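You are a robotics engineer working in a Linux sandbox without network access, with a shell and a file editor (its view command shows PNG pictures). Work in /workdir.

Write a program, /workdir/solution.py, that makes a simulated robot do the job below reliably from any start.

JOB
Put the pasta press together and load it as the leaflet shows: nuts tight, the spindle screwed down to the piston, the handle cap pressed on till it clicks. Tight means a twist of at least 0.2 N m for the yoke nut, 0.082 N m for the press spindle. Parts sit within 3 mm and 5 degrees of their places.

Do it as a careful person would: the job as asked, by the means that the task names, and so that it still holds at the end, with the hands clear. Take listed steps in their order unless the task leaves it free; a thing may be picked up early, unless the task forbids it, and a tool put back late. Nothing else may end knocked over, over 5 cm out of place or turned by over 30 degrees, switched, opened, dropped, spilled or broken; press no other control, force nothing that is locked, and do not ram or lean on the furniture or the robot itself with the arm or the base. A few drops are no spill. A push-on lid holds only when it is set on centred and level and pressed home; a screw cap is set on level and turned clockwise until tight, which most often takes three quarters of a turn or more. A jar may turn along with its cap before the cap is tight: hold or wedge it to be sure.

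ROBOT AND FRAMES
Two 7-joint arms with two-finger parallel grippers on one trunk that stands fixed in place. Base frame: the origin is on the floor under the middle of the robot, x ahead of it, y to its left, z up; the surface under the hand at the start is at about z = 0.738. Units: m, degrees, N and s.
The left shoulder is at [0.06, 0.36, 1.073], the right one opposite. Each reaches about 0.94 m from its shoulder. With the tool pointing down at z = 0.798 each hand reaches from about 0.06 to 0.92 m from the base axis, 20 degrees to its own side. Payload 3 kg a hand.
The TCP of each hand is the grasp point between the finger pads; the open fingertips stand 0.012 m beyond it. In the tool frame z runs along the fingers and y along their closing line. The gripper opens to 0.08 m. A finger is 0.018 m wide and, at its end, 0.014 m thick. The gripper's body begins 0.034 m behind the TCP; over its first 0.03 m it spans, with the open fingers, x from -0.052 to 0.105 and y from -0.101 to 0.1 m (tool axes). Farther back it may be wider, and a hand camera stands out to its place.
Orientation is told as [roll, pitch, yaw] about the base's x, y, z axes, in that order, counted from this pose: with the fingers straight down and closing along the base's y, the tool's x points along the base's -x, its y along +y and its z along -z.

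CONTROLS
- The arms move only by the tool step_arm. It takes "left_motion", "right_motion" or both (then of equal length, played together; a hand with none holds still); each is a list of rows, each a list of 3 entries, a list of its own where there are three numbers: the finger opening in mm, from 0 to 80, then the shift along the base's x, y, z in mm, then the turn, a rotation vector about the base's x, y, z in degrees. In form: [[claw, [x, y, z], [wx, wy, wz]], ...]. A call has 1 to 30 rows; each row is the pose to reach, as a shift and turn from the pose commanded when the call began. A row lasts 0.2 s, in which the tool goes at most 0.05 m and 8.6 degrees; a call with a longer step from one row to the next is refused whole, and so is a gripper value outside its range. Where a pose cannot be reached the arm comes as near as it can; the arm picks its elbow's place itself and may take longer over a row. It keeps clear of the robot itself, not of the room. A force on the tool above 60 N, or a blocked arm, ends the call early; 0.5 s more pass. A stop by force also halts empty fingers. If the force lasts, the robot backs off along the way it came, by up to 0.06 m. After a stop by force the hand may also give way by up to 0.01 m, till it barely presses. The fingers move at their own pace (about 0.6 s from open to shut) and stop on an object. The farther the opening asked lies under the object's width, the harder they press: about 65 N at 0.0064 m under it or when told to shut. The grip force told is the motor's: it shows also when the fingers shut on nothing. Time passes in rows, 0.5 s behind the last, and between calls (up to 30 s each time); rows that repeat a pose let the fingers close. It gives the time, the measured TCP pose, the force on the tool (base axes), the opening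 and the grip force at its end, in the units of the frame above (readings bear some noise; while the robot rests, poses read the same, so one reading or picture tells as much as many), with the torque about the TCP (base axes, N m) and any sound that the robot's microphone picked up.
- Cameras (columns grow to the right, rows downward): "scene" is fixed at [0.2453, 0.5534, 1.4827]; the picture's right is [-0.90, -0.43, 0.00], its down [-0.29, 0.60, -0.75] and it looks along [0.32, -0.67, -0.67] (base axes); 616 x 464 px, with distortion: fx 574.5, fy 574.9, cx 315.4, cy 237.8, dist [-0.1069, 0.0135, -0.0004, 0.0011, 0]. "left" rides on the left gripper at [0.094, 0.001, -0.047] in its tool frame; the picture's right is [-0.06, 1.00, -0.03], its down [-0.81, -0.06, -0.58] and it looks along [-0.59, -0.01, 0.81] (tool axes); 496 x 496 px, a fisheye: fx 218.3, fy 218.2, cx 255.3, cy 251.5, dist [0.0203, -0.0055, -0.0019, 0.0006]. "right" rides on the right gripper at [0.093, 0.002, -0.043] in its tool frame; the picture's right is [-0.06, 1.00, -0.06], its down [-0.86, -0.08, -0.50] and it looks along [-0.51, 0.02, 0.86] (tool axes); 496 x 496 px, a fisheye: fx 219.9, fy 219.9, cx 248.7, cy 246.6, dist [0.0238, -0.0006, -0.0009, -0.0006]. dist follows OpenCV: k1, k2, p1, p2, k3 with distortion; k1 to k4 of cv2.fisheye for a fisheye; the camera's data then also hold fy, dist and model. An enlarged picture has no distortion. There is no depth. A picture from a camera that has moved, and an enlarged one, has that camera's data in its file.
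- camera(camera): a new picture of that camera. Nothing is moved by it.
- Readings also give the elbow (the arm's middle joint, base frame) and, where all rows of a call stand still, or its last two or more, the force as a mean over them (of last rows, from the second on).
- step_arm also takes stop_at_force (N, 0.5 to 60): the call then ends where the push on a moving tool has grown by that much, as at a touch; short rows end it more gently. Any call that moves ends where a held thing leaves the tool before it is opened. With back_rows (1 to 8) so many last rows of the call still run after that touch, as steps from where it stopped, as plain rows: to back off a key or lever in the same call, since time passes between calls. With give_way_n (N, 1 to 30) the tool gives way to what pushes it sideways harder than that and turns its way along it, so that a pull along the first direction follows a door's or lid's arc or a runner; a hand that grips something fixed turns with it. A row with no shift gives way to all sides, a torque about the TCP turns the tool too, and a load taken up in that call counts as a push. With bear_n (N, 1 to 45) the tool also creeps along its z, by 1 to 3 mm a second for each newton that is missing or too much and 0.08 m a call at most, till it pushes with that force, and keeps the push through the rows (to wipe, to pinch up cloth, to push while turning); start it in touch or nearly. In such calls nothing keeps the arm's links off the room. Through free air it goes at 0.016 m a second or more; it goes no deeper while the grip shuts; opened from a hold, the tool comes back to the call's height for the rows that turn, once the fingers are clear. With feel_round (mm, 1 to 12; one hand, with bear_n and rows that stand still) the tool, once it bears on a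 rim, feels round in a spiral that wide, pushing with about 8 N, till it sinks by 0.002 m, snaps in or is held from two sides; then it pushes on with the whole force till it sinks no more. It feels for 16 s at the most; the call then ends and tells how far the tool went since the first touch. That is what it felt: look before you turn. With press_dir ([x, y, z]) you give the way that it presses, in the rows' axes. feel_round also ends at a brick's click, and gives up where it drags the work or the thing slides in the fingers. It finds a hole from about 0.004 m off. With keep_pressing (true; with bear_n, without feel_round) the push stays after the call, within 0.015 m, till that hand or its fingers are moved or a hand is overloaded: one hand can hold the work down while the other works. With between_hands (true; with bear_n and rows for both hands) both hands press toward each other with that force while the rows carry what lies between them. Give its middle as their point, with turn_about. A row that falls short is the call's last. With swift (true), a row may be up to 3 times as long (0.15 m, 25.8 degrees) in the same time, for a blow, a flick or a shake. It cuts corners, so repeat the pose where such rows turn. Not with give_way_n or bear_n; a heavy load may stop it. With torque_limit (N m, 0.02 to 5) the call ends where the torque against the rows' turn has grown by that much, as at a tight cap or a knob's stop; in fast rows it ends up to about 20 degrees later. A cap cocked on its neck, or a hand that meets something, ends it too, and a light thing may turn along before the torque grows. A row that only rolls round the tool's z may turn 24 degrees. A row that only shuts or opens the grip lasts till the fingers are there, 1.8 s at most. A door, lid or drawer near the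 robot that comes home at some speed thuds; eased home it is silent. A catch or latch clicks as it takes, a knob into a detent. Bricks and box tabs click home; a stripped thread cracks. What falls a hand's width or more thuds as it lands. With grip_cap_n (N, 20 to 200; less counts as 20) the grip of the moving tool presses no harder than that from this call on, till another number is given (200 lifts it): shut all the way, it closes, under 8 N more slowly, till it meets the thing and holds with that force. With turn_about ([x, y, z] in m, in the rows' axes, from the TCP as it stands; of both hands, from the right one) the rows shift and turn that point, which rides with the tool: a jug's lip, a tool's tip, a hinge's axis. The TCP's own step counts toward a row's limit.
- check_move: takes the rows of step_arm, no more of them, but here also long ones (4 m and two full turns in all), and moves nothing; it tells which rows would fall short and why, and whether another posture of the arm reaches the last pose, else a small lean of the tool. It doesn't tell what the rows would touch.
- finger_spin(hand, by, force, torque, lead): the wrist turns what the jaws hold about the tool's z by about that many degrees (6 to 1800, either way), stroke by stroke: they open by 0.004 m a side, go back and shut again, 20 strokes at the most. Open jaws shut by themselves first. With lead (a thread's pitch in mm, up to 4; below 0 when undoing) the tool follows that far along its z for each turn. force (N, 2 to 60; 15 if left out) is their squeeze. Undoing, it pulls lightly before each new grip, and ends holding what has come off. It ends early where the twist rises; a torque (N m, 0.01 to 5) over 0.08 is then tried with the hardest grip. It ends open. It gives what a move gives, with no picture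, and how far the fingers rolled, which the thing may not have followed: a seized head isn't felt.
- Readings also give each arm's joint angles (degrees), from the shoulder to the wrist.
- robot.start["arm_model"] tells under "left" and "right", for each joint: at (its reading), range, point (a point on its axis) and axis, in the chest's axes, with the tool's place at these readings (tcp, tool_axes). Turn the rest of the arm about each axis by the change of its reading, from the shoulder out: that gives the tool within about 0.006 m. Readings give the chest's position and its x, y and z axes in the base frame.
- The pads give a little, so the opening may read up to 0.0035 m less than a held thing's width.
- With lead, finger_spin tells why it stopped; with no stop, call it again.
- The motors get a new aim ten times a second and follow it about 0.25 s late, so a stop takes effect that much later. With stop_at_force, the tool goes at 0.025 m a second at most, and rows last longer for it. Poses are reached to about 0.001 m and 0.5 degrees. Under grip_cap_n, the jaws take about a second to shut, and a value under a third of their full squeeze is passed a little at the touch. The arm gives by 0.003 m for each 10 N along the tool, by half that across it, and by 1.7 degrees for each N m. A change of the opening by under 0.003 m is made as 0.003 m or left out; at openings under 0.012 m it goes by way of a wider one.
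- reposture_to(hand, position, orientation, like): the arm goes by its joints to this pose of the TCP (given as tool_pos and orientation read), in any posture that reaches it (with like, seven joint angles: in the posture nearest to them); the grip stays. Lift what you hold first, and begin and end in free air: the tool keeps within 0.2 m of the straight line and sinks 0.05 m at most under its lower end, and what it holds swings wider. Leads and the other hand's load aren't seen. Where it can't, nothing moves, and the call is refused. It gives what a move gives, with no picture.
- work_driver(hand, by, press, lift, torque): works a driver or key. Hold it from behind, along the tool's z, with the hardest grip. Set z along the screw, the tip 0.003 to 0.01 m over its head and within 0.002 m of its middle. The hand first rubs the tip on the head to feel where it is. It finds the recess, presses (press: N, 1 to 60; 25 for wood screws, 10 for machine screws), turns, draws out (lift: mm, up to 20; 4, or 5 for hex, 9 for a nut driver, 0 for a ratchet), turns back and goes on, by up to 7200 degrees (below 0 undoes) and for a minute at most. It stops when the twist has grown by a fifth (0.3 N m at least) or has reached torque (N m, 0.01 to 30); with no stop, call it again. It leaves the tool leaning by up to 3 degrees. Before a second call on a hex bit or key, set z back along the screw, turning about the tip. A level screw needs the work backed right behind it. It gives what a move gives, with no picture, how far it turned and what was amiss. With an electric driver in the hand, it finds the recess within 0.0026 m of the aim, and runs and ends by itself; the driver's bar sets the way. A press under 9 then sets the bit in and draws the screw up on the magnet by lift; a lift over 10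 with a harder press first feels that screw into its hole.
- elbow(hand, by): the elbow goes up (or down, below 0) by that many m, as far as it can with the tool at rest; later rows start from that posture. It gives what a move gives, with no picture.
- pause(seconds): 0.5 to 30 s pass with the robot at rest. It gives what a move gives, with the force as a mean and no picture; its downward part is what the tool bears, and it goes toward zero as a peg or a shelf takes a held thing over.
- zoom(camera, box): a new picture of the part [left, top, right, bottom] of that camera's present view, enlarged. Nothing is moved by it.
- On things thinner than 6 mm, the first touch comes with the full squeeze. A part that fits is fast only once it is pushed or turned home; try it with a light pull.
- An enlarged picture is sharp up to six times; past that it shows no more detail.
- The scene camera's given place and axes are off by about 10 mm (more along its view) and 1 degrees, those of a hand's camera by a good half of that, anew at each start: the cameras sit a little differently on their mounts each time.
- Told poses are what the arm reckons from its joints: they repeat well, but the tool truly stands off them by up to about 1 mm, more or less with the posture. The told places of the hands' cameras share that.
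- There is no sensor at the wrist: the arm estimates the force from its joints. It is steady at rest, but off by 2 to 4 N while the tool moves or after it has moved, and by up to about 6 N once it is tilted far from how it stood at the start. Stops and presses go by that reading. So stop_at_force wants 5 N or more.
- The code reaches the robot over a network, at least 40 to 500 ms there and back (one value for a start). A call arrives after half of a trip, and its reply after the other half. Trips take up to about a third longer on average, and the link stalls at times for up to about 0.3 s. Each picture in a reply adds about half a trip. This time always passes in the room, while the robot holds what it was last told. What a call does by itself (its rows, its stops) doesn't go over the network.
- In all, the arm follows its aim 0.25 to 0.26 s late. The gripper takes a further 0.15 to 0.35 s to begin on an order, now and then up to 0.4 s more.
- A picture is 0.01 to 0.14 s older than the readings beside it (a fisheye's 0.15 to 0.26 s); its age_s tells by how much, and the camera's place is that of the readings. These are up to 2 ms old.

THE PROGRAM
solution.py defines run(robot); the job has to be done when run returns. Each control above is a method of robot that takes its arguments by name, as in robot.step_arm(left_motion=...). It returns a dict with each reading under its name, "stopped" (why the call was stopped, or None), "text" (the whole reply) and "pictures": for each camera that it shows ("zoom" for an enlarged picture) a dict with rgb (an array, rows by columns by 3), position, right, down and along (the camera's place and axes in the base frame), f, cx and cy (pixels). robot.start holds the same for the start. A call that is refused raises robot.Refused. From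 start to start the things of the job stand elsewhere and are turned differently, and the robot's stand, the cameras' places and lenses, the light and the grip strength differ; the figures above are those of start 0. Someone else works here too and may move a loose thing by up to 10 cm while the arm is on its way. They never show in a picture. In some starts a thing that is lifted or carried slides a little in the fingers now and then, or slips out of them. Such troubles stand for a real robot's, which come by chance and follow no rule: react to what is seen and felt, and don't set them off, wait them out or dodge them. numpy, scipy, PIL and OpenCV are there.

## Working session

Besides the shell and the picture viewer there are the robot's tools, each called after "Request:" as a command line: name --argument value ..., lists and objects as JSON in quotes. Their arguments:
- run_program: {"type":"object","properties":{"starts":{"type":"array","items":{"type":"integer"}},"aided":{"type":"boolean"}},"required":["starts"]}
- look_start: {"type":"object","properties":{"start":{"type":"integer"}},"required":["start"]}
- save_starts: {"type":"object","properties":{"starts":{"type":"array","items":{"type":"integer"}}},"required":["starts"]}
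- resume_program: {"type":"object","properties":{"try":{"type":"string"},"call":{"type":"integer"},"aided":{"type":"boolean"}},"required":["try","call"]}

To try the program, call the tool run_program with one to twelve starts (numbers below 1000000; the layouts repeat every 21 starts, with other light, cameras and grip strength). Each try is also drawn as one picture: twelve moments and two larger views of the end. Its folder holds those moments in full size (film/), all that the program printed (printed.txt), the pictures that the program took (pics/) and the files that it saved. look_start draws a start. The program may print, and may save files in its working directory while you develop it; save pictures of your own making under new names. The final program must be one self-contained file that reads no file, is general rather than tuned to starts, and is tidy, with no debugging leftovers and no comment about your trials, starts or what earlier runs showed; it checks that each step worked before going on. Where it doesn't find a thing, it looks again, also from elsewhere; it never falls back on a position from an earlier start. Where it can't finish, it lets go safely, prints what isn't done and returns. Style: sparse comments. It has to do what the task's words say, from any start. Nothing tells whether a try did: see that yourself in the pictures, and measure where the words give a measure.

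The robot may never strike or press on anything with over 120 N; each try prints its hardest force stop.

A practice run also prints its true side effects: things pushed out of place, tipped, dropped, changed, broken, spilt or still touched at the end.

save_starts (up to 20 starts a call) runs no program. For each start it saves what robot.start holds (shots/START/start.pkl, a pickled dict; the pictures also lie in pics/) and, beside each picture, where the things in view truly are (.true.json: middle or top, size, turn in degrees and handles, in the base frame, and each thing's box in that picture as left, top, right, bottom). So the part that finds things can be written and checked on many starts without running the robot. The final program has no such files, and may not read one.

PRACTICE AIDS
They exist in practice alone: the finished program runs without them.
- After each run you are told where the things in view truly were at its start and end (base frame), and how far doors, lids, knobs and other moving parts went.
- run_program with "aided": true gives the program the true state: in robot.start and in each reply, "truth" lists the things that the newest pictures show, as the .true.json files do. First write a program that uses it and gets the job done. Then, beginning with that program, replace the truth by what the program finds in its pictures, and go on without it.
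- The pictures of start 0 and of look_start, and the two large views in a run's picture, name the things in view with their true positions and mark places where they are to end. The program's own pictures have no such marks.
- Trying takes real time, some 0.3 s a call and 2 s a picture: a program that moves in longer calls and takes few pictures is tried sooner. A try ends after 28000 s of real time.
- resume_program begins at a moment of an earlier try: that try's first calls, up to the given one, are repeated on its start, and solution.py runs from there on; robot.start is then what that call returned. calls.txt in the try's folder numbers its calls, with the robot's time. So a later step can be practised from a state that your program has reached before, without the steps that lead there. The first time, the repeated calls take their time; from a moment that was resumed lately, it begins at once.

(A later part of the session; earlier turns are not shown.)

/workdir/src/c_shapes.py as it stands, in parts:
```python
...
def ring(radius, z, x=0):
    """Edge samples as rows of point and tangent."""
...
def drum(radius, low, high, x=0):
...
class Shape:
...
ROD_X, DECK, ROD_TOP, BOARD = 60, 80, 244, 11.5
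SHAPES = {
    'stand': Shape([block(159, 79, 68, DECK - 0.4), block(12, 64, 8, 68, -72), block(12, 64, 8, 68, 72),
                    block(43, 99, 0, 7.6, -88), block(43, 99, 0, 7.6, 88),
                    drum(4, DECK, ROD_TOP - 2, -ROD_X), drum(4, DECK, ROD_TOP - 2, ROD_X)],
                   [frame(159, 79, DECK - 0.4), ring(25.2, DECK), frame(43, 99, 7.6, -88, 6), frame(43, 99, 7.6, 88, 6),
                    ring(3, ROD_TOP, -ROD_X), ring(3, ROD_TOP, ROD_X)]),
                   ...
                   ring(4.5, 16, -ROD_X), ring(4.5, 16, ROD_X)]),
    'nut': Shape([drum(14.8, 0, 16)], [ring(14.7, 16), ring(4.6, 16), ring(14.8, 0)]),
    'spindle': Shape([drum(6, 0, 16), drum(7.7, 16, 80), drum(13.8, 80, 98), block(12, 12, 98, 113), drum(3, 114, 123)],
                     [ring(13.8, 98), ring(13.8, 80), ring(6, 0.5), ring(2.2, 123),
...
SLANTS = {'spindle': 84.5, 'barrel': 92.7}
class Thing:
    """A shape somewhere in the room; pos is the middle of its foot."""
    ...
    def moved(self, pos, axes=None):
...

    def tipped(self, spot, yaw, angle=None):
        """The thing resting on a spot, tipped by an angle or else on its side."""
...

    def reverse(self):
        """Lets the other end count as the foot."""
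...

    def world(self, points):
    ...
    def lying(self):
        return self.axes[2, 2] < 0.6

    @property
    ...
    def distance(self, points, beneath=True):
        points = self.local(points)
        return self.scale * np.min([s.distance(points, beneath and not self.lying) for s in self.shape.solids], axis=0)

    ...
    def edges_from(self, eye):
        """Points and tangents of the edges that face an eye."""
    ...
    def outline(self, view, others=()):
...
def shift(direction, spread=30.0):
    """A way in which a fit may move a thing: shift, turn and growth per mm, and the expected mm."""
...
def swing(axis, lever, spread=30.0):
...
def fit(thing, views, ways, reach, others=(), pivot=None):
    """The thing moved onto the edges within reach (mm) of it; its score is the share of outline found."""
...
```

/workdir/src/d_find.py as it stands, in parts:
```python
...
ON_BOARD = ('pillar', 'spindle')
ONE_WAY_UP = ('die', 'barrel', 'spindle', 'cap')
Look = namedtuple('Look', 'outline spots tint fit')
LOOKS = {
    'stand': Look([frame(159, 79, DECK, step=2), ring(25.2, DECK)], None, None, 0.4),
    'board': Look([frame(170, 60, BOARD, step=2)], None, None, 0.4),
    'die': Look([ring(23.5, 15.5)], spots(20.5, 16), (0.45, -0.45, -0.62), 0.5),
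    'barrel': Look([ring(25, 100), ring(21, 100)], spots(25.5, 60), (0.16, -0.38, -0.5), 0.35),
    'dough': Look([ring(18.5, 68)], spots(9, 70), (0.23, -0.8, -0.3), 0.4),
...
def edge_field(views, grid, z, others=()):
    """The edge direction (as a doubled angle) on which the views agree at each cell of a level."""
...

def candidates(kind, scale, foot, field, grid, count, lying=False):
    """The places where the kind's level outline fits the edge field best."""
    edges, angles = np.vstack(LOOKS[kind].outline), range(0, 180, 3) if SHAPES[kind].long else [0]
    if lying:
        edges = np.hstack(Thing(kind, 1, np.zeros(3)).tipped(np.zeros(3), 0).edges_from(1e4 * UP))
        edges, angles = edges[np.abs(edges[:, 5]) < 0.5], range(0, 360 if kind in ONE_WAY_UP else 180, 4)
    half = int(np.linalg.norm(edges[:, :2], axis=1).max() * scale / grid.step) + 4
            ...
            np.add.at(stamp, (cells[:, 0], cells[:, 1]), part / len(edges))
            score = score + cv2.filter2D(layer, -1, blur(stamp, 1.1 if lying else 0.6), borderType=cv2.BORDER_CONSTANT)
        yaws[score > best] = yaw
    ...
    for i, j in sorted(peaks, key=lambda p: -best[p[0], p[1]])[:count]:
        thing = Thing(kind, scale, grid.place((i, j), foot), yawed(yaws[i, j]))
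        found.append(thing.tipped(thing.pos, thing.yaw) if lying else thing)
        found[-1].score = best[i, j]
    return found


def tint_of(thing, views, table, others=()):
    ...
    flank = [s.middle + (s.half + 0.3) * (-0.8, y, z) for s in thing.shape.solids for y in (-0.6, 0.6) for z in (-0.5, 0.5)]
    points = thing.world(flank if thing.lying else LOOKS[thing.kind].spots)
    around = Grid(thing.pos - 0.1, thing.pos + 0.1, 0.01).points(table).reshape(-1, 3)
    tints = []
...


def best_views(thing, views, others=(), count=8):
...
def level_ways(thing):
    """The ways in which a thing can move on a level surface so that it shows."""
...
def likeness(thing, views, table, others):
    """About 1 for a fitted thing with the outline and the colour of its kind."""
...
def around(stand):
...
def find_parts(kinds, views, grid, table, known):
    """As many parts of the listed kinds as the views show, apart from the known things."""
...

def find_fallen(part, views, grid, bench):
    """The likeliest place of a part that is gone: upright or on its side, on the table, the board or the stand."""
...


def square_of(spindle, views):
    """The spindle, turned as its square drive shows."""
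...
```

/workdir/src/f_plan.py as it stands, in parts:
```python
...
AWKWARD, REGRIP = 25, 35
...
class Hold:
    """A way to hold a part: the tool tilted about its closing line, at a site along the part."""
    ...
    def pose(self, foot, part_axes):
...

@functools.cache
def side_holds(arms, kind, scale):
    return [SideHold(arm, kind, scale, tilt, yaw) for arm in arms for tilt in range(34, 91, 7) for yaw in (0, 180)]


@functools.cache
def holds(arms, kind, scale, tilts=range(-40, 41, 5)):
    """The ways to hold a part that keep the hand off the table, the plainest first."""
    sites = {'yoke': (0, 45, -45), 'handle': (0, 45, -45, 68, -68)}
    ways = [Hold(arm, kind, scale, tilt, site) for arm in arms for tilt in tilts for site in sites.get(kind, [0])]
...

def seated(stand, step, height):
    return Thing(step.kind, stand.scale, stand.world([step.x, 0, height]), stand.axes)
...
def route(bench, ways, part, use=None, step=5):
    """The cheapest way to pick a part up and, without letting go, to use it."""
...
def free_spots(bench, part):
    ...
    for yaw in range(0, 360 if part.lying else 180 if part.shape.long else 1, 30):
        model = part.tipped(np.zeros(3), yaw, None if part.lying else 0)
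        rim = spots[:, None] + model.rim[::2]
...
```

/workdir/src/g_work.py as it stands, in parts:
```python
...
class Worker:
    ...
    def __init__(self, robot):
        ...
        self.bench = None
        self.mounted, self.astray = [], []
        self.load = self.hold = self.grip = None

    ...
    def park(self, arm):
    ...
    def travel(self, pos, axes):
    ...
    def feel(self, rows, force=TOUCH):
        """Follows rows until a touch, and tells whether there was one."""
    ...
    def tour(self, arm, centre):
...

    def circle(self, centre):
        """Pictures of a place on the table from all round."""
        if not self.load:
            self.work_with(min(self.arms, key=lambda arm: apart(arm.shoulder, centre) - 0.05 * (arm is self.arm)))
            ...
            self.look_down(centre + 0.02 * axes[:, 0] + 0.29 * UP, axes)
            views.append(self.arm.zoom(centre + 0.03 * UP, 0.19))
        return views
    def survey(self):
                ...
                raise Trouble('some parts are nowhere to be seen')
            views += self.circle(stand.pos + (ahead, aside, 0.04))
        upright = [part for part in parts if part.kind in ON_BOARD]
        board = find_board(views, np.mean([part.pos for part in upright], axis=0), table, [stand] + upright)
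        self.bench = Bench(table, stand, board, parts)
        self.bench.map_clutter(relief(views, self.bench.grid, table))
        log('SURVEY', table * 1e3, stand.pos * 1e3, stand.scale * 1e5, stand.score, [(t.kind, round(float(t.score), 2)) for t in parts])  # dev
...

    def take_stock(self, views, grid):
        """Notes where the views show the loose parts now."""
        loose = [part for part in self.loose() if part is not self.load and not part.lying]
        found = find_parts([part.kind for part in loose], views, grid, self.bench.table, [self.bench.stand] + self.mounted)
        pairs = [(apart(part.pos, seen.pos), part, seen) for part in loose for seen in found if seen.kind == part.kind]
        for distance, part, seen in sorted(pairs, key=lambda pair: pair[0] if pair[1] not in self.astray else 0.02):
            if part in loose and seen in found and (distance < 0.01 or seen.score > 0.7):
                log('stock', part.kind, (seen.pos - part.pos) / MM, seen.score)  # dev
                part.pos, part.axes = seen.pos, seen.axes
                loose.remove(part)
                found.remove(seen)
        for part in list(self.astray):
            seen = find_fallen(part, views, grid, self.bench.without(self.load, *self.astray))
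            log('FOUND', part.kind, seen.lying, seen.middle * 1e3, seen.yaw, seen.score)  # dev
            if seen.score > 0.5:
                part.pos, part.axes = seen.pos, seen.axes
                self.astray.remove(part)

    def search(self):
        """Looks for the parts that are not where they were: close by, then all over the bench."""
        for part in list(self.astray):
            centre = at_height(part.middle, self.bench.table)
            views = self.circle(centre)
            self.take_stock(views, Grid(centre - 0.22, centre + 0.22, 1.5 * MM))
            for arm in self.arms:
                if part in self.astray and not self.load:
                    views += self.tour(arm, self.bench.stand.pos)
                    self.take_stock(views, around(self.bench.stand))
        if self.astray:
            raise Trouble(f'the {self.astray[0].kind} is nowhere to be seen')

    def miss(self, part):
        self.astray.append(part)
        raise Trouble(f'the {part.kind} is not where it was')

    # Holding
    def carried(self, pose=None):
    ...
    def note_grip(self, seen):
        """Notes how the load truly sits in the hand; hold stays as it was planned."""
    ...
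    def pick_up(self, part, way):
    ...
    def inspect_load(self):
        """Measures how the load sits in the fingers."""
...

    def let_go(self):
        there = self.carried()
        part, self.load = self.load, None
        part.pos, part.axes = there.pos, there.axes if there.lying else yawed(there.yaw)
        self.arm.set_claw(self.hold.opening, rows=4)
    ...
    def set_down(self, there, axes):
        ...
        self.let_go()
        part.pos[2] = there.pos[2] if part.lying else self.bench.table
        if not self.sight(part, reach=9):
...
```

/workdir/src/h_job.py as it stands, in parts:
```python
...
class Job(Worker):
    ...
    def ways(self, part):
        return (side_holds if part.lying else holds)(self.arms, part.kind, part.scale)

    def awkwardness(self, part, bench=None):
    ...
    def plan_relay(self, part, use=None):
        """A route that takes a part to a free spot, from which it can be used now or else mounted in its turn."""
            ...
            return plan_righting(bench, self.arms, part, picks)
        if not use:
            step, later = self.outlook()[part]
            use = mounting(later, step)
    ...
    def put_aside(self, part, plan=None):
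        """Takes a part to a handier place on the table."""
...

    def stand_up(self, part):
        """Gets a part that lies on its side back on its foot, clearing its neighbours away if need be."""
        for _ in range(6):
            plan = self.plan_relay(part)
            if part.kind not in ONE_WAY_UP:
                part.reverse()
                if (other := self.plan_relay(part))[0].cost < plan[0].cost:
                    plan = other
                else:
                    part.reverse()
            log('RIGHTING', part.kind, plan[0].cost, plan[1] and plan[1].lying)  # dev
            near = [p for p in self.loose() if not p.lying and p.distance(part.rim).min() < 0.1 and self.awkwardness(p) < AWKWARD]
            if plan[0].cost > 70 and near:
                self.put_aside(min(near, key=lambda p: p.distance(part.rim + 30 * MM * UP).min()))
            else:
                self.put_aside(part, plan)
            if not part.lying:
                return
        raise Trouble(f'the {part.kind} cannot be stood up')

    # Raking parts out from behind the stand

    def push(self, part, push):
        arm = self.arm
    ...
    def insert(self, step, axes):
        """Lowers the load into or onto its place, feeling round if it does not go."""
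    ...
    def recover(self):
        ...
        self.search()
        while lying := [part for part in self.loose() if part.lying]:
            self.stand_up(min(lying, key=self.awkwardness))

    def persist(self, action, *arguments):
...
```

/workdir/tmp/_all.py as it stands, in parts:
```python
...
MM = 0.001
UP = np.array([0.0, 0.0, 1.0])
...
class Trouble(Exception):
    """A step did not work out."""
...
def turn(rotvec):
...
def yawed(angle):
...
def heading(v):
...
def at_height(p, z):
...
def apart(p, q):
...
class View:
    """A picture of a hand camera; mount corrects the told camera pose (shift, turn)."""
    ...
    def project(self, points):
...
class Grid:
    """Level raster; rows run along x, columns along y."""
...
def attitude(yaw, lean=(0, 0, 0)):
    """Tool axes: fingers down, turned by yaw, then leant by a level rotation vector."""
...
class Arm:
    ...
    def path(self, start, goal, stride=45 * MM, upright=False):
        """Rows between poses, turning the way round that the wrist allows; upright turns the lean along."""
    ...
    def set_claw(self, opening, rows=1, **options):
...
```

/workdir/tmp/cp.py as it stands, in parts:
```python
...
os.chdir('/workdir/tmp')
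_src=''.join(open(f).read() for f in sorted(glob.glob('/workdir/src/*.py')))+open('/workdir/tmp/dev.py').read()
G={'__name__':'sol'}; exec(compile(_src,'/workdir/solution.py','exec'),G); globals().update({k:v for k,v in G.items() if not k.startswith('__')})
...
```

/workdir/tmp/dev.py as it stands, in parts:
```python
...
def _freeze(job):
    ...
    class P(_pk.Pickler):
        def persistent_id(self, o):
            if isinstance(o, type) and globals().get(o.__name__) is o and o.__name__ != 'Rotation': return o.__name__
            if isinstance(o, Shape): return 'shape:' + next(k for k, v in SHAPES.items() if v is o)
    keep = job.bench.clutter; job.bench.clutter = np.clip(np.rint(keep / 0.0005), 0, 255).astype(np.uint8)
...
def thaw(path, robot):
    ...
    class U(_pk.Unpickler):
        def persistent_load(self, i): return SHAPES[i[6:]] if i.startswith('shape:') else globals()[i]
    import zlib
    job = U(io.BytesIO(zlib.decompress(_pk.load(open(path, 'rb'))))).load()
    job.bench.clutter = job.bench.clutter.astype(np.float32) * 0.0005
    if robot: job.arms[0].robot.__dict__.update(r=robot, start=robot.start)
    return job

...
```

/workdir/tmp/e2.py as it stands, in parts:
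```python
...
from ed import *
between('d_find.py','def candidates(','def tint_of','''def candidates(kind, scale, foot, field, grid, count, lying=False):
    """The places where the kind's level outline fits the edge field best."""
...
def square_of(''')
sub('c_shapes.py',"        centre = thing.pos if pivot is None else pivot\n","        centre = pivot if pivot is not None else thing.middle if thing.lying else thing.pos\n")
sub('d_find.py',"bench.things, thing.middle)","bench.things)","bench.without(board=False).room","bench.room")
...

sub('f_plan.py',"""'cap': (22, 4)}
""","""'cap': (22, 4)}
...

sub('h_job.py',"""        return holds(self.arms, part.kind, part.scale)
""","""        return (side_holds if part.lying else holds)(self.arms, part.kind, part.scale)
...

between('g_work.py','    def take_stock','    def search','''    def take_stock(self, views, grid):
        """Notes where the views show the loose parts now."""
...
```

```bash
cd /workdir && for s in 1 4 9 17; do echo "== $s"; C=3300 tmp/ev 037_start$s 30 9999 | sed 's/ fallen? //g'; done
```

```text
== 1
SURVEY 738.23 [679.8 -118.9 738.23] 96.1 0.41 [('piston', 1.16), ('pillar', 1.05), ('nut', 1.03), ('die', 1.02
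PICK pillar 3.15 right 0 0 [736.22 -248.81 749.28]|sight pillar [0.28 1.34] 0.0 0.49 1.45|opening 16.4 17.3|TOPPLE pillar 3.04|stock yoke [-4.8 5.08 0. ] 0.57|pillar 0 True [394.34 98.19 746.87] 118.48 0.71|pillar 0 True [291.38 166.79 746.87] 81.0 0.36|pillar 0 True [297.29 204.42 746.87] 81.23 0.35|pillar 0 True [282.37 110.45 746.87] 81.04 0.35|pillar 0 True [512.49 -95.86 746.87] 130.41 0.64|pillar 0 True [289.87 157.33 746.87] 80.97 0.36|FOUND pillar True [394.34 98.19 746.87] 118.48 0.71|RIGHTING pillar 6.25 False
PICK pillar 6.25 left 0 0 [364.1 153.94 746.87]|sight pillar [-1.07 0.18] -0.14 0.32 0.89|opening 15.6 17.3|SET DOWN pillar [420. 60.55 738.23]|in hand pillar [-0.51 -0.59 0.6 ] -0.04 0.45 0|foot [0.26 0.1 0.15]|sight pillar [0.65 0.21] 0.0 0.4 1.16|STOOD pillar
PICK piston 7.33 left 5 0 [753.72 23.06 738.23]|sight piston [0.51 0.38] 0.0 0.67 1.64|opening 38.2 39.4|TOPPLE piston 17.95|stock yoke [4.74 -5.35 0. ] 0.87|piston 0 False [539.86 -9.84 756.48] 0.0 0.39|piston 0 True [538.84 -8.21 757.93] 171.15 0.56|piston 80 False [690.13 -166.33 833.36] 0.0 0.39|FOUND piston True [538.84 -8.21 757.93] 171.15 0.56|RIGHTING piston 12.91 False
PICK piston 12.91 left 0 0 [556.88 -11.02 757.93]|sight piston [6.04 -0.42] 3.8 0.21 0.48|TROUBLE the piston is not where it was
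PICK nut 2.18 right 0 0 [556.55 108.54 738.23]|sight nut [0.86 -0.11] 0.0 0.53 0.98|opening 27.3 28.83|TOPPLE nut inf
== 4
SURVEY 737.77 [729.52 -120.31 737.77] 95.42 0.36 [('pillar', 1.05), ('spindle', 1.01), ('nut', 0.99), ('yoke',
PICK pillar 3.42 right 0 0 [837.06 -282.12 748.75]|sight pillar [0.11 0.91] 0.0 0.57 1.7|opening 16.3 17.17|TOPPLE pillar 3.03|pillar 0 False [649.31 89.89 800.75] 0.0 0.47|pillar 0 True [408.18 -35.57 746.36] 117.51 0.8|pillar 0 True [416.33 -31.57 746.36] 117.52 0.87|pillar 0 True [233.05 108.03 746.36] 85.53 0.86|pillar 0 True [296.5 20.92 746.36] 84.85 0.35|pillar 0 True [315.32 -7.07 746.36] 84.95 0.52|pillar 0 True [318.21 27.95 746.36] 85.06 0.52|FOUND pillar True [416.33 -31.57 746.36] 117.52 0.87|RIGHTING pillar 7.3 False
PICK pillar 7.3 left 0 0 [387.24 24.28 746.36]|sight pillar [-4. -2.53] -0.39 0.41 1.22|opening 15.5 17.17|SET DOWN pillar [440. -60.15 737.77]|in hand pillar [-1.36 0.29 0.61] -0.22 0.54 0|foot [-0.6 -0.5 -0.17]|sight pillar [1.93 1.14] 0.0 0.42 1.25|STOOD pillar
PICK piston 2.97 left 0 0 [577.59 -83.25 737.77]|sight piston [-0.51 -1.87] 0.0 0.48 1.04|opening 37.7 39.12|TOPPLE piston 17.97|piston 0 True [645.6 193.64 757.33] 70.36 0.39|FOUND piston False [566.14 7.91 755.9 ] 0.0 0.33|piston 0 True [563.66 7.81 757.33] 157.18 0.44|piston 11.5 True [788.09 -198.68 768.31] 173.7 0.45|FOUND piston True [788.09 -198.68 768.31] 173.7 0.45|piston 0 True [563.47 7.57 757.33] 157.08 0.47|FOUND piston True [563.47 7.57 757.33] 157.08 0.47|TROUBLE the piston is nowhere to be seen
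PICK nut 3.33 right 0 0 [469.51 -334.8 737.77]|sight nut [0.62 -0.28] 0.0 0.54 1.06|opening 27.4 28.62|TOPPLE nut 16.52|stock nut [24.16 -82.32 0. ] 0.93|nut 0 False [584.16 -82.48 745.41] 0.0 0.94|FOUND nut False [584.16 -82.48 745.41] 0.0 0.94|STOOD nut
PICK cap 9.7 right 0 0 [615.75 130.21 737.77]|sight cap [-1.15 -0.74] 0.0 0.49 0.95|opening 19.6 20.99|TOPPLE cap 15.87|cap 0 False [454.7 61.76 747.31] 0.0 0.6|cap 0 True [458.52 61.43 748.27] -1.56 0.49|FOUND cap False [454.7 61.76 747.31] 0.0 0.6|STOOD cap
PICK barrel 2.12 right 0 0 [639.69 -225.15 737.77]|sight barrel [0.07 0.06] 0.0 0.64 1.7|opening 47.7 47.71|TOPPLE barrel 3.11|barrel 0 True [504.57 -285.02 763.17] 69.79 0.94|barrel 0 True [511.48 -266.07 763.17] -110.14 0.61|barrel 0 True [499.23 -299.9 763.17] 70.11 0.67|FOUND barrel True [504.57 -285.02 763.17] 69.79 0.94|RIGHTING barrel 5.98 False
PICK barrel 5.98 right 0 0 [488.11 -329.75 765.41]|sight barrel [-0.16 -0.37] 0.01 0.5 1.14|opening 47.4 47.71|SET DOWN barrel [500. -300.15 737.77]|in hand barrel [-5.81 -0.33 6.79] -6.94 0.6 6|foot [-0.22 -0.24 -0.07]|sight barrel [0.03 0.2 ] 0.0 0.59 1.46|STOOD barrel
PICK spindle 2.22 right 0 0 [801.58 -313.78 748.75]|sight spindle [0.1 0.19] 0.0 0.33 1.34|opening 26.3 26.72|TOPPLE spindle 3.04|spindle 0 True [652. 100.8 749.1] 140.71 0.99|spindle 0 True [663.89 90.44 749.1 ] 138.27 0.86|spindle 0 True [684.46 79.41 749.1 ] -35.32 0.44|spindle 0 True [640.13 110.44 749.1 ] 143.06 0.61|spindle 0 True [625.17 123.25 749.1 ] 141.11 0.42|spindle 0 True [633.22 102.86 749.1 ] 151.2 0.37|spindle 0 True [629.96 124.91 749.1 ] 135.66 0.45|spindle 80 False [695.27 -30.8
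== 9
SURVEY 734.93 [647.75 98.79 734.93] 100.18 0.43 [('pillar', 1.21), ('handle', 1.19), ('cap', 1.16), ('nut', 1.
PICK pillar 2.38 right 0 0 [756.56 -70.73 746.45]|sight pillar [-0.09 0.5 ] 0.0 0.64 1.91|opening 17.7 18.03|TOPPLE pillar 3.03|pillar 0 True [359.2 85.5 743.94] 137.0 0.92|pillar 0 True [242.13 -66.54 743.94] 94.83 0.48|pillar 0 True [622.62 95.79 743.94] 90.74 0.39|pillar 0 True [244.22 -93.82 743.94] 95.32 0.6|FOUND pillar True [359.2 85.5 743.94] 137.0 0.92|RIGHTING pillar 6.78 False
PICK pillar 6.78 left 0 0 [310.84 130.59 743.94]|sight pillar [2.48 2.73] 0.9 0.32 0.96|opening 16.3 18.03|SET DOWN pillar [440. 89.39 734.93]|in hand pillar [0.94 -0. -0.16] 0.14 0.42 0|foot [0.19 0.16 0.37]|sight pillar [0.49 -0.1 ] 0.0 0.48 1.44|STOOD pillar
PICK piston 10.57 left 15 0 [723.76 259.55 734.93]|sight piston [0.16 0.49] 0.0 0.64 1.54|opening 39.7 41.07|TOPPLE piston 13.93|piston 0 False [452.02 -23.64 753.96] 0.0 0.35|piston 0 True [454.32 -25.8 755.46] 145.77 0.4|piston 80 False [670.09 66.95 834.1 ] 0.0 0.39|piston 80 False [670.59 52.08 834.1 ] 0.0 0.43|FOUND piston True [454.32 -25.8 755.46] 145.77 0.4|FOUND piston False [712.11 85.91 753.96] 0.0 0.33|piston 0 True [451.01 -23.32 755.46] 147.02 0.36|FOUND piston True [451.01 -23.32 755.46] 147.02 0.36|TROUBLE the piston is nowhere to be seen
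PICK nut 1.84 right 0 0 [452.79 271.28 734.93]|sight nut [-0.26 0.4 ] 0.0 0.56 0.62|opening 27.2 30.05|TOPPLE nut 17.74|nut 0 True [503.58 415.22 749.75] 173.67 0.55|FOUND nut True [503.58 415.22 749.75] 173.67 0.55|RIGHTING nut 7.65 False
PICK nut 7.65 left 0 0 [495.61 416.1 749.75]|sight nut [-0.96 0.29] -0.66 0.39 0.68|TROUBLE the nut is not where it was
PICK cap 1.84 left 0 0 [467.38 -96.1 734.93]|sight cap [-0.06 0.64] 0.0 0.62 1.14|opening 20.7 22.04|TOPPLE cap 17.03|stock cap [-44.82 -13.81 0. ] 1.16|cap 0 False [395.18 -124.42 744.94] 0.0 1.16|cap 0 True [394.68 -124.71 745.95] -164.73 0.46|FOUND cap False [395.18 -124.42 744.94] 0.0 1.16|STOOD cap
PICK barrel 9.61 left -15 0 [726.02 135.08 734.93]|sight barrel [0.87 0.07] 0.0 0.6 1.62|opening 50.0 50.09|TOPPLE barrel 3.21|barrel 0 True [482.19 262.93 761.59] 10.65 0.77|barrel 0 True [482.19 262.94 761.59] 10.65 0.76|barrel 0 True [503.08 266.57 761.59] -169.82 0.55|FOUND barrel True [482.19 262.93 761.59] 10.65 0.77|RIGHTING barrel 8.44 False
PICK barrel 8.44 left 0 0 [433.01 253.69 763.95]|sight barrel [-0.46 0.54] 0.03 0.61 1.53|opening 49.0 50.09|TROUBLE a part slipped out of the fingers|barrel 0 True [486.1 262.84 761.59] 9.89 0.75|barrel 0 True [480.94 261.85 761.59] 9.89 0.42|barrel 0 True [506.02 266.87 761.59] -168.75 0.51|barrel 0 True [622.21 451.32 761.59] 118.18 0.57|FOUND barrel True [486.1 262.84 761.59] 9.89 0.75|RIGHTING barrel 8.76 False
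PICK barrel 8.76 left 0 0 [436.81 254.25 763.95]|sight barrel [-0.66 0.22] 0.1 0.59 1.44|opening 48.8 50.09|SET DOWN barrel [440. 249.39 734.93]|in hand barrel [0.02 -0.34 0.94] 0.29 0.64 0|foot [-0.05 0.09 -0.1 ]|sight barrel [0.15 0.73] 0.0 0.69 1.32
PICK spindle 9.93 right 5 0 [797.94 -168.1 746.45]|sight spindle [-0.44 -0.28] 0.0 0.42 1.68|opening 27.4 28.05|TO
== 17
SURVEY 745.25 [717.48 -18.36 745.25] 98.54 0.38 [('pillar', 1.18), ('spindle', 1.16), ('pillar', 1.12), ('die'
PICK pillar 2.73 right 0 0 [711.72 -184.14 756.59]|sight pillar [0.01 0.34] 0.0 0.56 1.11|opening 16.6 17.74|TOPPLE pillar 3.05|pillar 0 True [568.33 -16.72 754.12] 109.86 0.93|pillar 0 True [558.21 11.26 754.12] 109.85 0.68|pillar 0 True [574.85 -34.76 754.12] 109.95 0.69|pillar 0 True [583.07 -57.39 754.12] 109.99 0.68|pillar 0 True [561.18 -41.62 754.12] 111.54 0.36|pillar 11.5 True [686.96 -208.97 765.45] 101.23 0.52|pillar 11.5 True [721.44 -201.06 765.45] 99.48 0.42|pillar 11.5 True [730.1 -199.78 765.45] 101.16 0.49|pillar 80 False [692.51 47.82 889.13] 0.0 0.36|pillar 80 True [760.27 -39.03 832.96] 84.07 1.04|FOUND pillar True [568.33 -16.72 754.12] 109.86 0.93|RIGHTING pillar inf None
PICK cap 24.19 left 15 0 [521.38 27.14 745.25]|sight cap [1.17 -0.04] 0.0 0.57 1.07|opening 20.2 21.68|SET DOWN cap [460. -9.18 745.25]|in hand cap [-0.02 -0.11 -0.02] 0.08 0.53 0|foot [0.35 -0.23 0.12]|sight cap [0.12 -0.12] 0.0 0.61 0.88|RIGHTING pillar 49.72 True
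PICK pillar 49.72 right 0 0 [590.43 -77.89 754.12]|sight pillar [1.12 -1.47] 0.03 0.4 1.13|opening 16.1 17.74|SET DOWN pillar [612.52 -165.51 754.12]|in hand pillar [-1.84 -0.04 1.2 ] -0.16 0.57 0|foot [0.63 -0.18 -1.02]|sight pillar [0.1 -1.71] -0.3 0.34 0.93|RIGHTING pillar 10.11 False
PICK pillar 10.11 right 0 0 [613.25 -167.4 754.12]|sight pillar [-1.18 -0.21] -0.51 0.29 0.76|opening 16.1 17.74|SET DOWN pillar [580. -9.18 745.25]|in hand pillar [-1.27 -0.63 1.94] -0.25 0.49 0|foot [1.21 0.58 -0.81]|sight pillar [-1.08 -0.8 ] 0.0 0.63 1.8|STOOD pillar
PICK piston 1.83 left 0 0 [545.23 241.2 745.25]|sight piston [0.18 0.75] 0.0 0.44 0.9|opening 39.4 40.4|TOPPLE piston 4.78|piston 0 True [534.79 246.38 765.45] 79.94 0.35|FOUND piston True [534.79 246.38 765.45] 79.94 0.35|piston 0 True [534.58 246.08 765.45] 79.54 0.35|FOUND piston True [534.58 246.08 765.45] 79.54 0.35|piston 0 True [534.58 246.08 765.45] 79.54 0.35|FOUND piston True [534.58 246.08 765.45] 79.54 0.35|TROUBLE the piston is nowhere to be seen
PICK nut 5.78 left 0 0 [599.54 119.03 745.25]|sight nut [-0.62 0.43] 0.0 0.49 0.76|opening 28.3 29.56|TOPPLE nut 18.32|stock nut [55.24 -123.02 0. ] 0.74|nut 0 False [615.24 107.78 753.14] 0.0 0.74|nut 0 True [615.67 114.21 759.84] 98.56 0.36|FOUND nut False [615.24 107.78 753.14] 0.0 0.74|STOOD nut
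PICK cap 2.86 right 0 0 [459.4 -9.83 745.25]|sight cap [-0.07 0.51] 0.0 0.58 0.97|opening 19.9 21.68|TOPPLE cap inf
```

```bash
cd /workdir && C=1500 tmp/ev 037_start4 "TOPPLE spindle" 9999 | sed 's/ fallen?[^|]*|//g'; C=5000 tmp/ev 037_start9 "TOPPLE spindle" 9999 | sed 's/ fallen?[^|]*|//g'; N=12 W=130 tmp/lg 037_start9 "PICK nut 7" TROUBLE; cat > tmp/v2.py <<'E'
from cp import *
import re
def calls(run,pat):
    n=0; out=[]
    for l in open(f'/workdir/runs/{run}/log.txt'):
        m=re.match(r'  #(\d+)',l); n=int(m[1]) if m else n
        if re.match(pat,l): out.append((n,l))
    return out
def circle_views(run,kind):
    j=cp(run,kind); n=calls(run,'CHECKPOINT '+kind)[0][0]; ks=sorted(k for k in zooms(run) if k>n)[:4]
    side=[l for m,l in calls(run,r'  #\d+ t') if m<ks[0]][-1].split()[2]
    return j,[pic(run,k,j.arms[side=='r']) for k in ks]
def crop(v,c,r,things=(),size=200):
    p=v.project(c); h=r*v.focal[0]/np.linalg.norm(c-v.pos); M=np.array([[size/2/h,0,size/2-p[0]*size/2/h],[0,size/2/h,size/2-p[1]*size/2/h]])
    im=np.clip(cv2.warpAffine(v.rgb,M,(size,size),flags=cv2.INTER_CUBIC)*1.4,0,255).astype(np.uint8)
    for t in things:
        for u in v.project(t.outline(v)[0]): q=M@np.r_[u,1]; cv2.circle(im,(int(q[0]*16),int(q[1]*16)),10,(0,255,255),-1,cv2.LINE_AA,4)
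    return im
if __name__=='__main__':
    ims=[]
    for run,kind,c in (('037_start1','piston',(.539,-.008,.758)),('037_start4','piston',(.565,.006,.757)),('037_start9','piston',(.453,-.025,.755)),('037_start17','piston',(.533,.246,.765)),('037_start9','nut',(.503,.415,.75)),('037_start4','cap',(.455,.061,.748))):
        j,V=circle_views(run,kind); ims+=[crop(v,np.array(c),0.04,size=150) for v in V]
    print(V[0].rgb.shape); save('a',tile(ims,8))
E
python tmp/v2.py
```

```text
TOPPLE spindle 3.04|FOUND spindle True [652. 100.8 749.1] 140.71 0.99|RIGHTING spindle inf None
TOPPLE spindle 3.27|FOUND spindle True [448.65 -28. 746.82] -9.51 0.86|RIGHTING spindle 7.77 False
PICK spindle 7.77 right 0 0 [388.16 -17.86 740.91]|sight spindle [-1.03 -1.74] 1.06 0.21 0.83|opening 26.8 28.05|SET DOWN spindle [460. -30.61 734.93]|in hand spindle [-0.83 0.09 0.43] -0.12 0.31 0|foot [0.4 0.08 -0.06]|sight spindle [1.4 -1.75] 0.0 0.32 1.17|STOOD spindle
PICK dough 17.42 right -25 0 [726.47 19.15 734.93]|sight dough [-0.68 0.4 ] 0.0 0.61 1.39|opening 35.2 38.07|in hand dough [1.45 0. 2.8 ] 0.1 0.35 0|TOPPLE dough 3.21|stock dough [51.1 17.94 0. ] 1.05|FOUND dough False [571.1 -132.66 769.99] 0.0 1.05|STOOD dough
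PICK nut 7.65 left 0 0 [495.61 416.1 749.75]
 #369 t669 l 1r c80 [0. 0. 0.] -> [479.3 226.4 1025. ] F [-0.4 0. 0.7] o 79.8 g 0.1
 #370 t674 l 22r c80 [22.1 158.3 -0. ] -> [501.4 385.7 1024.8] F [-0.9 -0.1 -1. ] o 79.8 g 0.0
 #371 t676 l 6r c80 [4.2 30. 0. ] -> [506. 415.1 1024.7] F [0.9 -0.7 2.2] o 79.8 g 0.0
 #372 t677 l reposture_to -> [506.1 414.9 1024.8] F [1.2 0.9 1.2] o 79.8 g 0.1
 #373 t679 l 8r c80 [-0. -0. -225.5] -> [505.8 415.3 799.7] F [-1. 0.6 1.4] o 79.8 g 0.0
sight nut [-0.96 0.29] -0.66 0.39 0.68
 #377 t683 l 4r c46 [-1. 0.1 -0.1] -> [505. 415.1 798.7] F [1.8 1. 0.9] o 45.8 g 0.1
 #378 t686 l 11r c46 [-0. 0. -43.8] S10 -> [506.1 415.3 761.9] F [-0.8 -1.3 1.2] o 45.8 g 0.1 TOUCH
(496, 496, 3)
```

View /workdir/tmp/a.png

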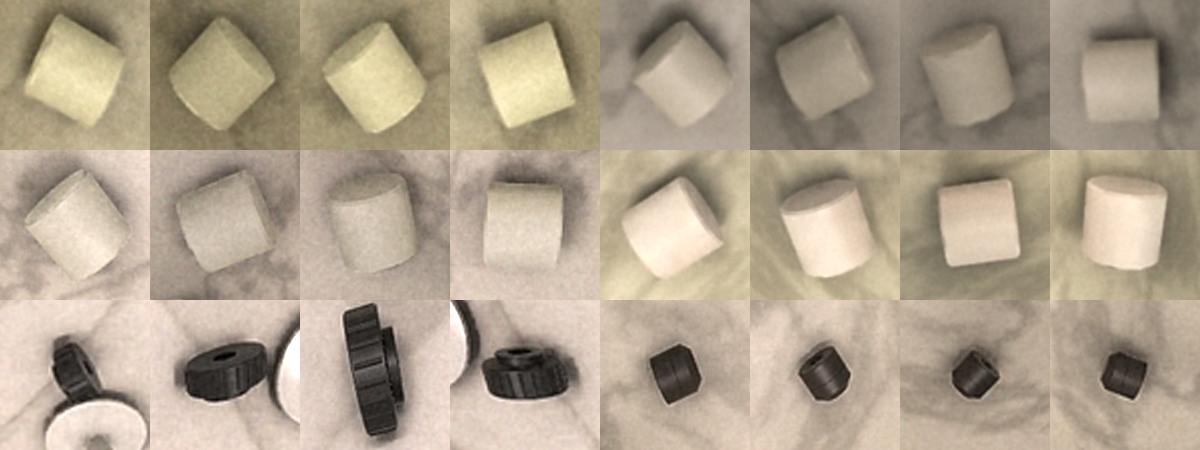

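```bash
cd /workdir
cat > tmp/e3.py <<'E'
import sys; sys.path.insert(0,'/workdir/tmp')
from ed import *
sub('c_shapes.py',"""    'nut': Shape([drum(14.8, 0, 16)], [ring(14.7, 16), ring(4.6, 16), ring(14.8, 0)]),
""","""    'nut': Shape([drum(14.8, 5, 16), drum(9, 0, 5)], [ring(14.7, 16), ring(4.6, 16), ring(14.8, 5), ring(9, 0), ring(4.6, 0)]),
""",
"""        return self.axes[2, 2] < 0.6
""","""        return abs(self.axes[2, 2]) < 0.6

    @property
    def slant(self):
        \"\"\"The angle from upright at which the thing rests.\"\"\"
        return SLANTS.get(self.kind, 90) if self.lying else 0 if self.axes[2, 2] > 0 else 180
""","beneath and not self.lying","beneath and not self.slant")
between('c_shapes.py','    def tipped(','    def reverse','''    def tipped(self, spot, yaw, angle):
        """The thing resting on a spot, tipped by an angle."""
        axes = yawed(yaw) @ turn([0, angle, 0])
        height = self.shape.height if angle == 180 else -axes[2, 0] * self.shape.solids[0].half[0]
        return self.moved(spot + at_height(-axes[:, 2] * self.shape.height / 2, height) * self.scale, axes)

''')
sub('d_find.py',"ONE_WAY_UP = ('die', 'barrel', 'spindle', 'cap')\n","ONE_WAY_UP = ('die', 'barrel', 'nut', 'spindle', 'cap')\nUPTURNED = ('yoke', 'nut', 'cap')\n",
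"def candidates(kind, scale, foot, field, grid, count, lying=False):","def candidates(kind, scale, foot, field, grid, count, slant=0):",
"""    if lying:
        edges = np.hstack(Thing(kind, 1, np.zeros(3)).tipped(np.zeros(3), 0).edges_from(1e4 * UP))
""","""    if slant:
        edges = np.hstack(Thing(kind, 1, np.zeros(3)).tipped(np.zeros(3), 0, slant).edges_from(1e4 * UP))
""","1.1 if lying else 0.6","1.1 if slant else 0.6",
"""        thing = Thing(kind, scale, grid.place((i, j), foot), yawed(yaws[i, j]))
        found.append(thing.tipped(thing.pos, thing.yaw) if lying else thing)
""","""        found.append(Thing(kind, scale, np.zeros(3)).tipped(grid.place((i, j), foot), yaws[i, j], slant))
""",
"""    points = thing.world(flank if thing.lying else LOOKS[thing.kind].spots)
""","""    upright = thing.moved(thing.middle - np.linalg.norm(thing.middle - thing.pos) * UP, yawed(thing.yaw))
    thing, points = (thing, thing.world(flank)) if thing.lying else (upright, upright.world(LOOKS[thing.kind].spots))
""")
between('d_find.py','def find_fallen(','def square_of','''def rated(thing, views, bench, reach, free=False):
    """The thing fitted, with its likeness as score; free lets it lie aslant on something."""
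    ways = level_ways(thing) + [swing(thing.axes[:, 1], thing.reach / thing.scale, reach / 3), shift(UP, reach / 4)] * free
    thing = fit(thing, views, ways, reach, bench.things)
    thing.score = likeness(thing, views, bench.table, bench.things) * (len(views) > 1)
    return thing


def new_sights(part, views, earlier, grid, bench):
    """Things like the part that the earlier views do not show, each with the spot on which it rests."""
    scale, found = part.scale, []
    for base, foot in ((None, 0), (bench.board, BOARD), (bench.stand, DECK)):
        level = grid.points(bench.table + (foot + 6) * scale)
        free = bench.room(level, beneath=False, enough=5 * MM) > 4.5 * MM
        if base:
            free &= base.distance(level) < part.reach
        for slant in {0, 0 if part.shape.long else SLANTS.get(part.kind, 90)} if free.any() else ():
            height = bench.table + (foot + (part.shape.radius if slant else LOOKS[part.kind].outline[0][0, 2])) * scale
            now, before = (edge_field(v, grid, height, [bench.stand]) for v in (views, earlier))
            old = ndimage.maximum_filter((now * before).sum(axis=0) / ((now ** 2).sum(axis=0) + 0.01), 3)
            for thing in candidates(part.kind, scale, bench.table + foot * scale, now * free * (old < 0.4), grid, 6, slant):
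                spot = at_height(thing.middle, bench.table + foot * scale)
                if not base or base.distance(spot) < 0.3 * part.reach:
                    seen = rated(thing, best_views(thing, views, [bench.stand]), bench, 5)
                    log('  fallen?', part.kind, foot, slant, thing.middle * 1e3, thing.yaw, thing.score, seen.score)  # dev
                    found.append((seen.score * thing.score, seen, spot))
    chosen = []
    for _, thing, spot in sorted(found, key=first, reverse=True):
        if thing.score > 0.25 and all(np.linalg.norm(spot - other) > 10 * MM for _, other in chosen):
            chosen.append((thing, spot))
    return chosen[:3]


def resting_pose(thing, spot, views, bench):
    """How the thing rests on a spot, by close views of it."""
    poses = [(0, 0)] + [(0, 180)] * (thing.kind in UPTURNED)
    poses += [(yaw, SLANTS.get(thing.kind, 90)) for yaw in range(0, 360, 30) if not thing.shape.long]
    raised = bool(spot[2] > bench.table + MM)
    fits = [rated(thing.tipped(spot, thing.yaw + yaw, slant), views, bench, 9, bool(slant) and (raised or thing.kind == 'yoke'))
            for yaw, slant in poses]
    log('  poses', [(*p, round(float(f.score), 2)) for p, f in sorted(zip(poses, fits), key=lambda q: -q[1].score)[:4]])  # dev
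    return max(fits, key=lambda seen: seen.score)


''')
sub('f_plan.py',"model = part.tipped(np.zeros(3), yaw, None if part.lying else 0)","model = part.tipped(np.zeros(3), yaw, part.slant)",
"def seated(stand",'''@functools.cache
def upturned_holds(arms, kind, scale):
    ways = [copy.copy(hold) for hold in holds(arms, kind, scale)]
    for hold in ways:
        hold.point, hold.axes = at_height(hold.point, SHAPES[kind].height * scale - hold.point[2]), turn([180, 0, 0]) @ hold.axes
    return ways


def seated(stand''')
between('g_work.py','    def take_stock','    def miss','''    def take_stock(self, views, grid):
        """Notes where the views show the loose parts now, and looks closely at what may be a missing one."""
        loose = [part for part in self.loose() if part is not self.load and (part in self.astray or not part.slant)]
        found = find_parts([part.kind for part in loose], views, grid, self.bench.table, [self.bench.stand] + self.mounted)
        pairs = [(apart(part.pos, seen.pos), part, seen) for part in loose for seen in found if seen.kind == part.kind]
        matched = {}
        for distance, part, seen in sorted(pairs, key=lambda pair: 0.02 if pair[1] in self.astray else pair[0]):
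            if part not in matched and seen not in matched.values() and (distance < 0.004 or seen.score > 0.7):
                log('stock', part.kind, (seen.pos - part.pos) / MM, seen.score)  # dev
                matched[part] = seen
                part.pos, part.axes = seen.pos, seen.axes
        for part in list(self.astray):
            bench = self.bench.without(self.load, *self.astray)
            for thing, spot in [(part, part.pos)] * (part in matched) + new_sights(part, views, self.surveyed, grid, bench):
                seen = resting_pose(thing, spot, self.circle(spot, thing.middle, thing.reach + 25 * MM), bench)
                log('FOUND', part.kind, seen.slant, seen.middle * 1e3, seen.yaw, thing.score, seen.score)  # dev
                if seen.score > 0.6:
                    part.pos, part.axes = seen.pos, seen.axes
                    self.astray.remove(part)
                    break

    def search(self):
        """Looks for the parts that are not where they were: close by, then all over the bench."""
        for part in list(self.astray):
            centre = at_height(part.middle, self.bench.table)
            views = self.circle(centre, centre + 0.03 * UP, 0.19)
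            self.take_stock(views, Grid(centre - 0.22, centre + 0.22, 1.5 * MM))
            for arm in self.arms:
                if part in self.astray and not self.load:
                    views += self.tour(arm, self.bench.stand.pos)
                    self.take_stock(views, around(self.bench.stand))
        if self.astray:
            raise Trouble(f'the {self.astray[0].kind} is nowhere to be seen')

''')
sub('g_work.py',"""    def circle(self, centre):
        \"\"\"Pictures of a place on the table from all round.\"\"\"
""","""    def circle(self, centre, middle, radius):
        \"\"\"Pictures of a ball from all round a place on the table.\"\"\"
""","self.arm.zoom(centre + 0.03 * UP, 0.19)","self.arm.zoom(middle, radius)",
"views += self.circle(stand.pos + (ahead, aside, 0.04))","views += self.circle(stand.pos + (ahead, aside, 0.04), stand.pos + (ahead, aside, 0.07), 0.19)",
"        self.mounted, self.astray = [], []\n","        self.surveyed, self.mounted, self.astray = [], [], []\n",
"        self.bench = Bench(table, stand, board, parts)\n","        self.bench, self.surveyed = Bench(table, stand, board, parts), views\n",
"there.axes if there.lying else yawed(there.yaw)","there.axes if there.slant else yawed(there.yaw)",
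"there.pos[2] if part.lying else self.bench.table","there.pos[2] if part.slant else self.bench.table",
"    def let_go(self):",'''    def hand_over(self):
        """Passes an upturned load to the other hand, which takes it by its top."""
        giver, part = self.arm, self.load
        taker = next(arm for arm in self.arms if arm is not giver)
        hold = Hold(taker, part.kind, part.scale)
        place, axes = np.array([0.46, 0, self.bench.table + 0.3]), attitude(-90 * giver.sign, (-90 * giver.sign, 0, 0))
        self.travel(place, axes)
        self.inspect_load()
        held = self.carried()
        spin = 0 if part.shape.long else heading(held.axes.T @ giver.axes[:, 1])
        pos, axes = max((hold.pose(held.pos, held.axes @ yawed(spin + k)) for k in (0, 180)), key=lambda pose: pose[1][:, 0] @ (1, 0, 1))
        self.arm, self.load, taker.claw = taker, None, hold.opening
        try:
            self.travel(pos - 60 * MM * axes[:, 2], axes)
            self.feel(taker.path((taker.pos, taker.axes), (pos, axes), 5 * MM), 10)
            taken = abs(taker.set_claw(0, rows=5) - hold.width) < 5 * MM
            free = giver if taken else taker
            free.set_claw(hold.opening, rows=3)
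            free.move(free.pos - 0.1 * free.axes[:, 2], stride=15 * MM)
            self.park(free)
        finally:
            self.arm, self.load = giver, part
        if taken:
            self.arm, self.hold = taker, hold
            self.note_grip(held)
            part.axes = np.eye(3)

    def let_go(self):''')
sub('h_job.py',"(side_holds if part.lying else holds)","(side_holds if part.lying else upturned_holds if part.slant else holds)",
"""        if not use:
            step, later""","""        if not (use or part.slant):
            step, later""",
"""        while lying := [part for part in self.loose() if part.lying]:
            self.stand_up(min(lying, key=self.awkwardness))
""","""        for _ in range(12):
            if fallen := [part for part in self.loose() if part.slant]:
                self.stand_up(min(fallen, key=self.awkwardness))
        if fallen:
            raise Trouble(f'the {fallen[0].kind} cannot be stood up')
""")
between('h_job.py','    def stand_up','    # Raking parts','''    def stand_up(self, part):
        """Does the next thing that gets a fallen part back on its foot."""
        plan = self.plan_relay(part)
        if part.lying and part.kind not in ONE_WAY_UP:
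            part.reverse()
            if (other := self.plan_relay(part))[0].cost < plan[0].cost:
                plan = other
            else:
                part.reverse()
        plain = [hold for hold in self.ways(part) if not part.lying and not hold.tilt and bool(hold.site) == part.shape.long]
        way = route(self.bench.without(part), plain, part)
        log('RIGHTING', part.kind, plan[0].cost, plan[1] and plan[1].slant, way.cost)  # dev
        near = [p for p in self.loose() if not p.slant and p.distance(part.rim).min() < 0.1 and self.awkwardness(p) < AWKWARD]
        if way.cost < AWKWARD:
            self.pick_up(part, way)
            self.hand_over()
            self.put_aside(part)
        elif plan[0].cost > 70 and near:
            self.put_aside(min(near, key=lambda p: p.distance(part.rim + 30 * MM * UP).min()))
        else:
            self.put_aside(part, plan)

''')
sub('/workdir/tmp/dev.py',"""            if isinstance(o, Shape): return""","""            if o is job.surveyed and o:
                if not _os.path.exists('views.pkl'): _pk.dump([{**v.__dict__, 'slopes': {}} for v in o], open('views.pkl', 'wb'))
                return 'views'
            if isinstance(o, Shape): return""",
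"""        def persistent_load(self, i): return""","""        def persistent_load(self, i):
            if i == 'views':
                vs = _pk.load(open(_os.path.dirname(path) + '/views.pkl', 'rb')); out = [View.__new__(View) for _ in vs]
                for v, d in zip(out, vs): v.__dict__.update(d)
                return out
            return""")
E
python tmp/e3.py && tmp/build && cat > tmp/v3.py <<'E'
from v2 import *
import time
for run,kinds in (('037_start1','pillar piston'),('037_start4','pillar piston nut cap barrel spindle'),('037_start9','pillar piston nut cap barrel spindle'),('037_start17','pillar piston nut')):
    for kind in kinds.split():
        j,V=circle_views(run,kind); ks=sorted(zooms(run))[:18]; old=[pic(run,k,j.arms[i>8]) for i,k in enumerate(ks)]
        p=j.astray[0]; c=at_height(p.middle,j.bench.table); L=[]; G['log']=lambda *a:L.append(a); b=j.bench.without(p); t0=time.time()
        S=new_sights(p,V,old,Grid(c-.22,c+.22,1.5*MM),b)
        top=sorted(L,key=lambda a:-a[-1]*a[-2])[:4]
        L.clear()
        if S: resting_pose(*S[0],V,b)
        print(run[9:],kind,' '.join(f'[{a[2]:.0f},{a[3]:.0f} {a[4][0]:.0f},{a[4][1]:.0f} {a[-2]:.2f} {a[-1]:.2f}]' for a in top),L and L[0][1][:3],f'{time.time()-t0:.0f}s')
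E
python tmp/v3.py
```

```text
1 pillar [0,90 392,102 0.43 0.71] [0,0 582,-9 0.16 0.25] [0,0 460,-38 0.15 0.25] [0,90 227,-69 0.07 0.43] [(180, 90, 0.73), (0, 90, 0.71), (30, 90, 0.28)] 3s
1 piston [0,90 539,-8 0.46 0.55] [0,0 539,-9 0.41 0.39] [80,90 728,-53 0.16 0.43] [0,90 547,28 0.18 0.28] [(270, 90, 1.1), (300, 90, 1.09), (240, 90, 1.08)] 4s
4 pillar [0,90 418,-28 0.41 0.87] [0,90 406,-33 0.38 0.80] [0,90 432,-57 0.30 0.65] [0,90 420,-58 0.29 0.66] [(0, 90, 0.81), (180, 90, 0.79), (150, 90, 0.27)] 3s
4 piston [0,90 564,8 0.40 0.33] [0,0 565,8 0.35 0.33] [80,90 760,-90 0.19 0.27] [0,0 643,191 0.14 0.33] [(270, 90, 0.89), (300, 90, 0.89), (90, 90, 0.73)] 4s
4 nut [0,0 583,-82 0.43 0.97] [0,90 582,-88 0.24 0.21] [0,90 573,-82 0.26 0.16] [0,90 582,-70 0.25 0.16] [(0, 0, 0.97), (0, 180, 0.54), (300, 90, 0.28)] 4s
4 cap [0,0 456,61 0.58 0.60] [0,90 460,61 0.60 0.49] [0,0 579,-74 0.13 0.30] [0,90 552,7 0.27 0.11] [(90, 90, 0.86), (120, 90, 0.85), (60, 90, 0.85)] 4s
4 barrel [0,93 504,-289 0.42 0.94] [0,93 498,-306 0.35 0.67] [0,93 513,-264 0.36 0.59] [0,93 552,-297 0.19 0.17] [(0, 92.7, 0.94), (180, 92.7, 0.51), (30, 92.7, 0.22)] 4s
4 spindle [0,84 651,99 0.17 0.99] [0,84 663,91 0.17 0.87] [0,84 639,120 0.10 0.55] [0,0 574,-116 0.15 0.30] [(0, 84.5, 0.93), (180, 84.5, 0.61), (330, 84.5, 0.48)] 5s
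9 pillar [0,90 360,88 0.40 0.92] [0,90 391,60 0.22 0.72] [0,90 418,33 0.11 0.37] [0,0 361,-123 0.20 0.15] [(0, 90, 0.92), (180, 90, 0.91), (330, 90, 0.33)] 4s
9 piston [0,90 454,-25 0.40 0.40] [0,0 452,-22 0.32 0.35] [0,90 470,11 0.13 0.29] [0,90 435,-58 0.13 0.24] [(90, 90, 0.55), (120, 90, 0.55), (240, 90, 0.52)] 3s
9 nut [0,0 501,413 0.34 0.30] [0,90 503,407 0.25 0.34] [0,90 633,63 0.15 0.18] [0,90 633,72 0.17 0.16] [(210, 90, 0.6), (150, 90, 0.59), (180, 90, 0.59)] 4s
9 cap [0,0 396,-125 0.71 1.16] [0,90 396,-130 0.41 0.39] [0,90 445,-52 0.31 0.13] [0,0 439,76 0.22 0.15] [(0, 0, 1.16), (0, 180, 0.66), (120, 90, 0.49)] 4s
9 barrel [0,93 475,262 0.42 0.77] [0,93 492,265 0.41 0.76] [0,93 509,268 0.36 0.55] [0,93 458,256 0.28 0.44] [(0, 92.7, 0.74), (180, 92.7, 0.38), (30, 92.7, 0.22)] 4s
9 spindle [0,84 450,-29 0.27 0.86] [0,84 439,-27 0.22 0.53] [0,84 466,-30 0.18 0.62] [0,84 501,-36 0.13 0.68] [(0, 84.5, 0.86), (180, 84.5, 0.61), (330, 84.5, 0.41)] 5s
17 pillar [0,90 563,-17 0.43 0.93] [0,90 579,-58 0.29 0.69] [0,90 557,37 0.22 0.72] [80,0 692,50 0.20 0.39] [(0, 90, 0.93), (180, 90, 0.91), (30, 90, 0.24)] 4s
17 piston [0,90 530,247 0.26 0.88] [0,0 536,248 0.33 0.32] [0,90 519,211 0.17 0.17] [0,90 596,127 0.17 0.13] [(180, 90, 0.88), (0, 90, 0.88), (150, 90, 0.87)] 3s
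17 nut [0,0 614,110 0.58 0.52] [0,90 613,105 0.29 0.29] [0,90 613,122 0.28 0.17] [0,90 519,221 0.19 0.13] [(0, 180, 0.99), (0, 0, 0.53), (120, 90, 0.34)] 4s
```

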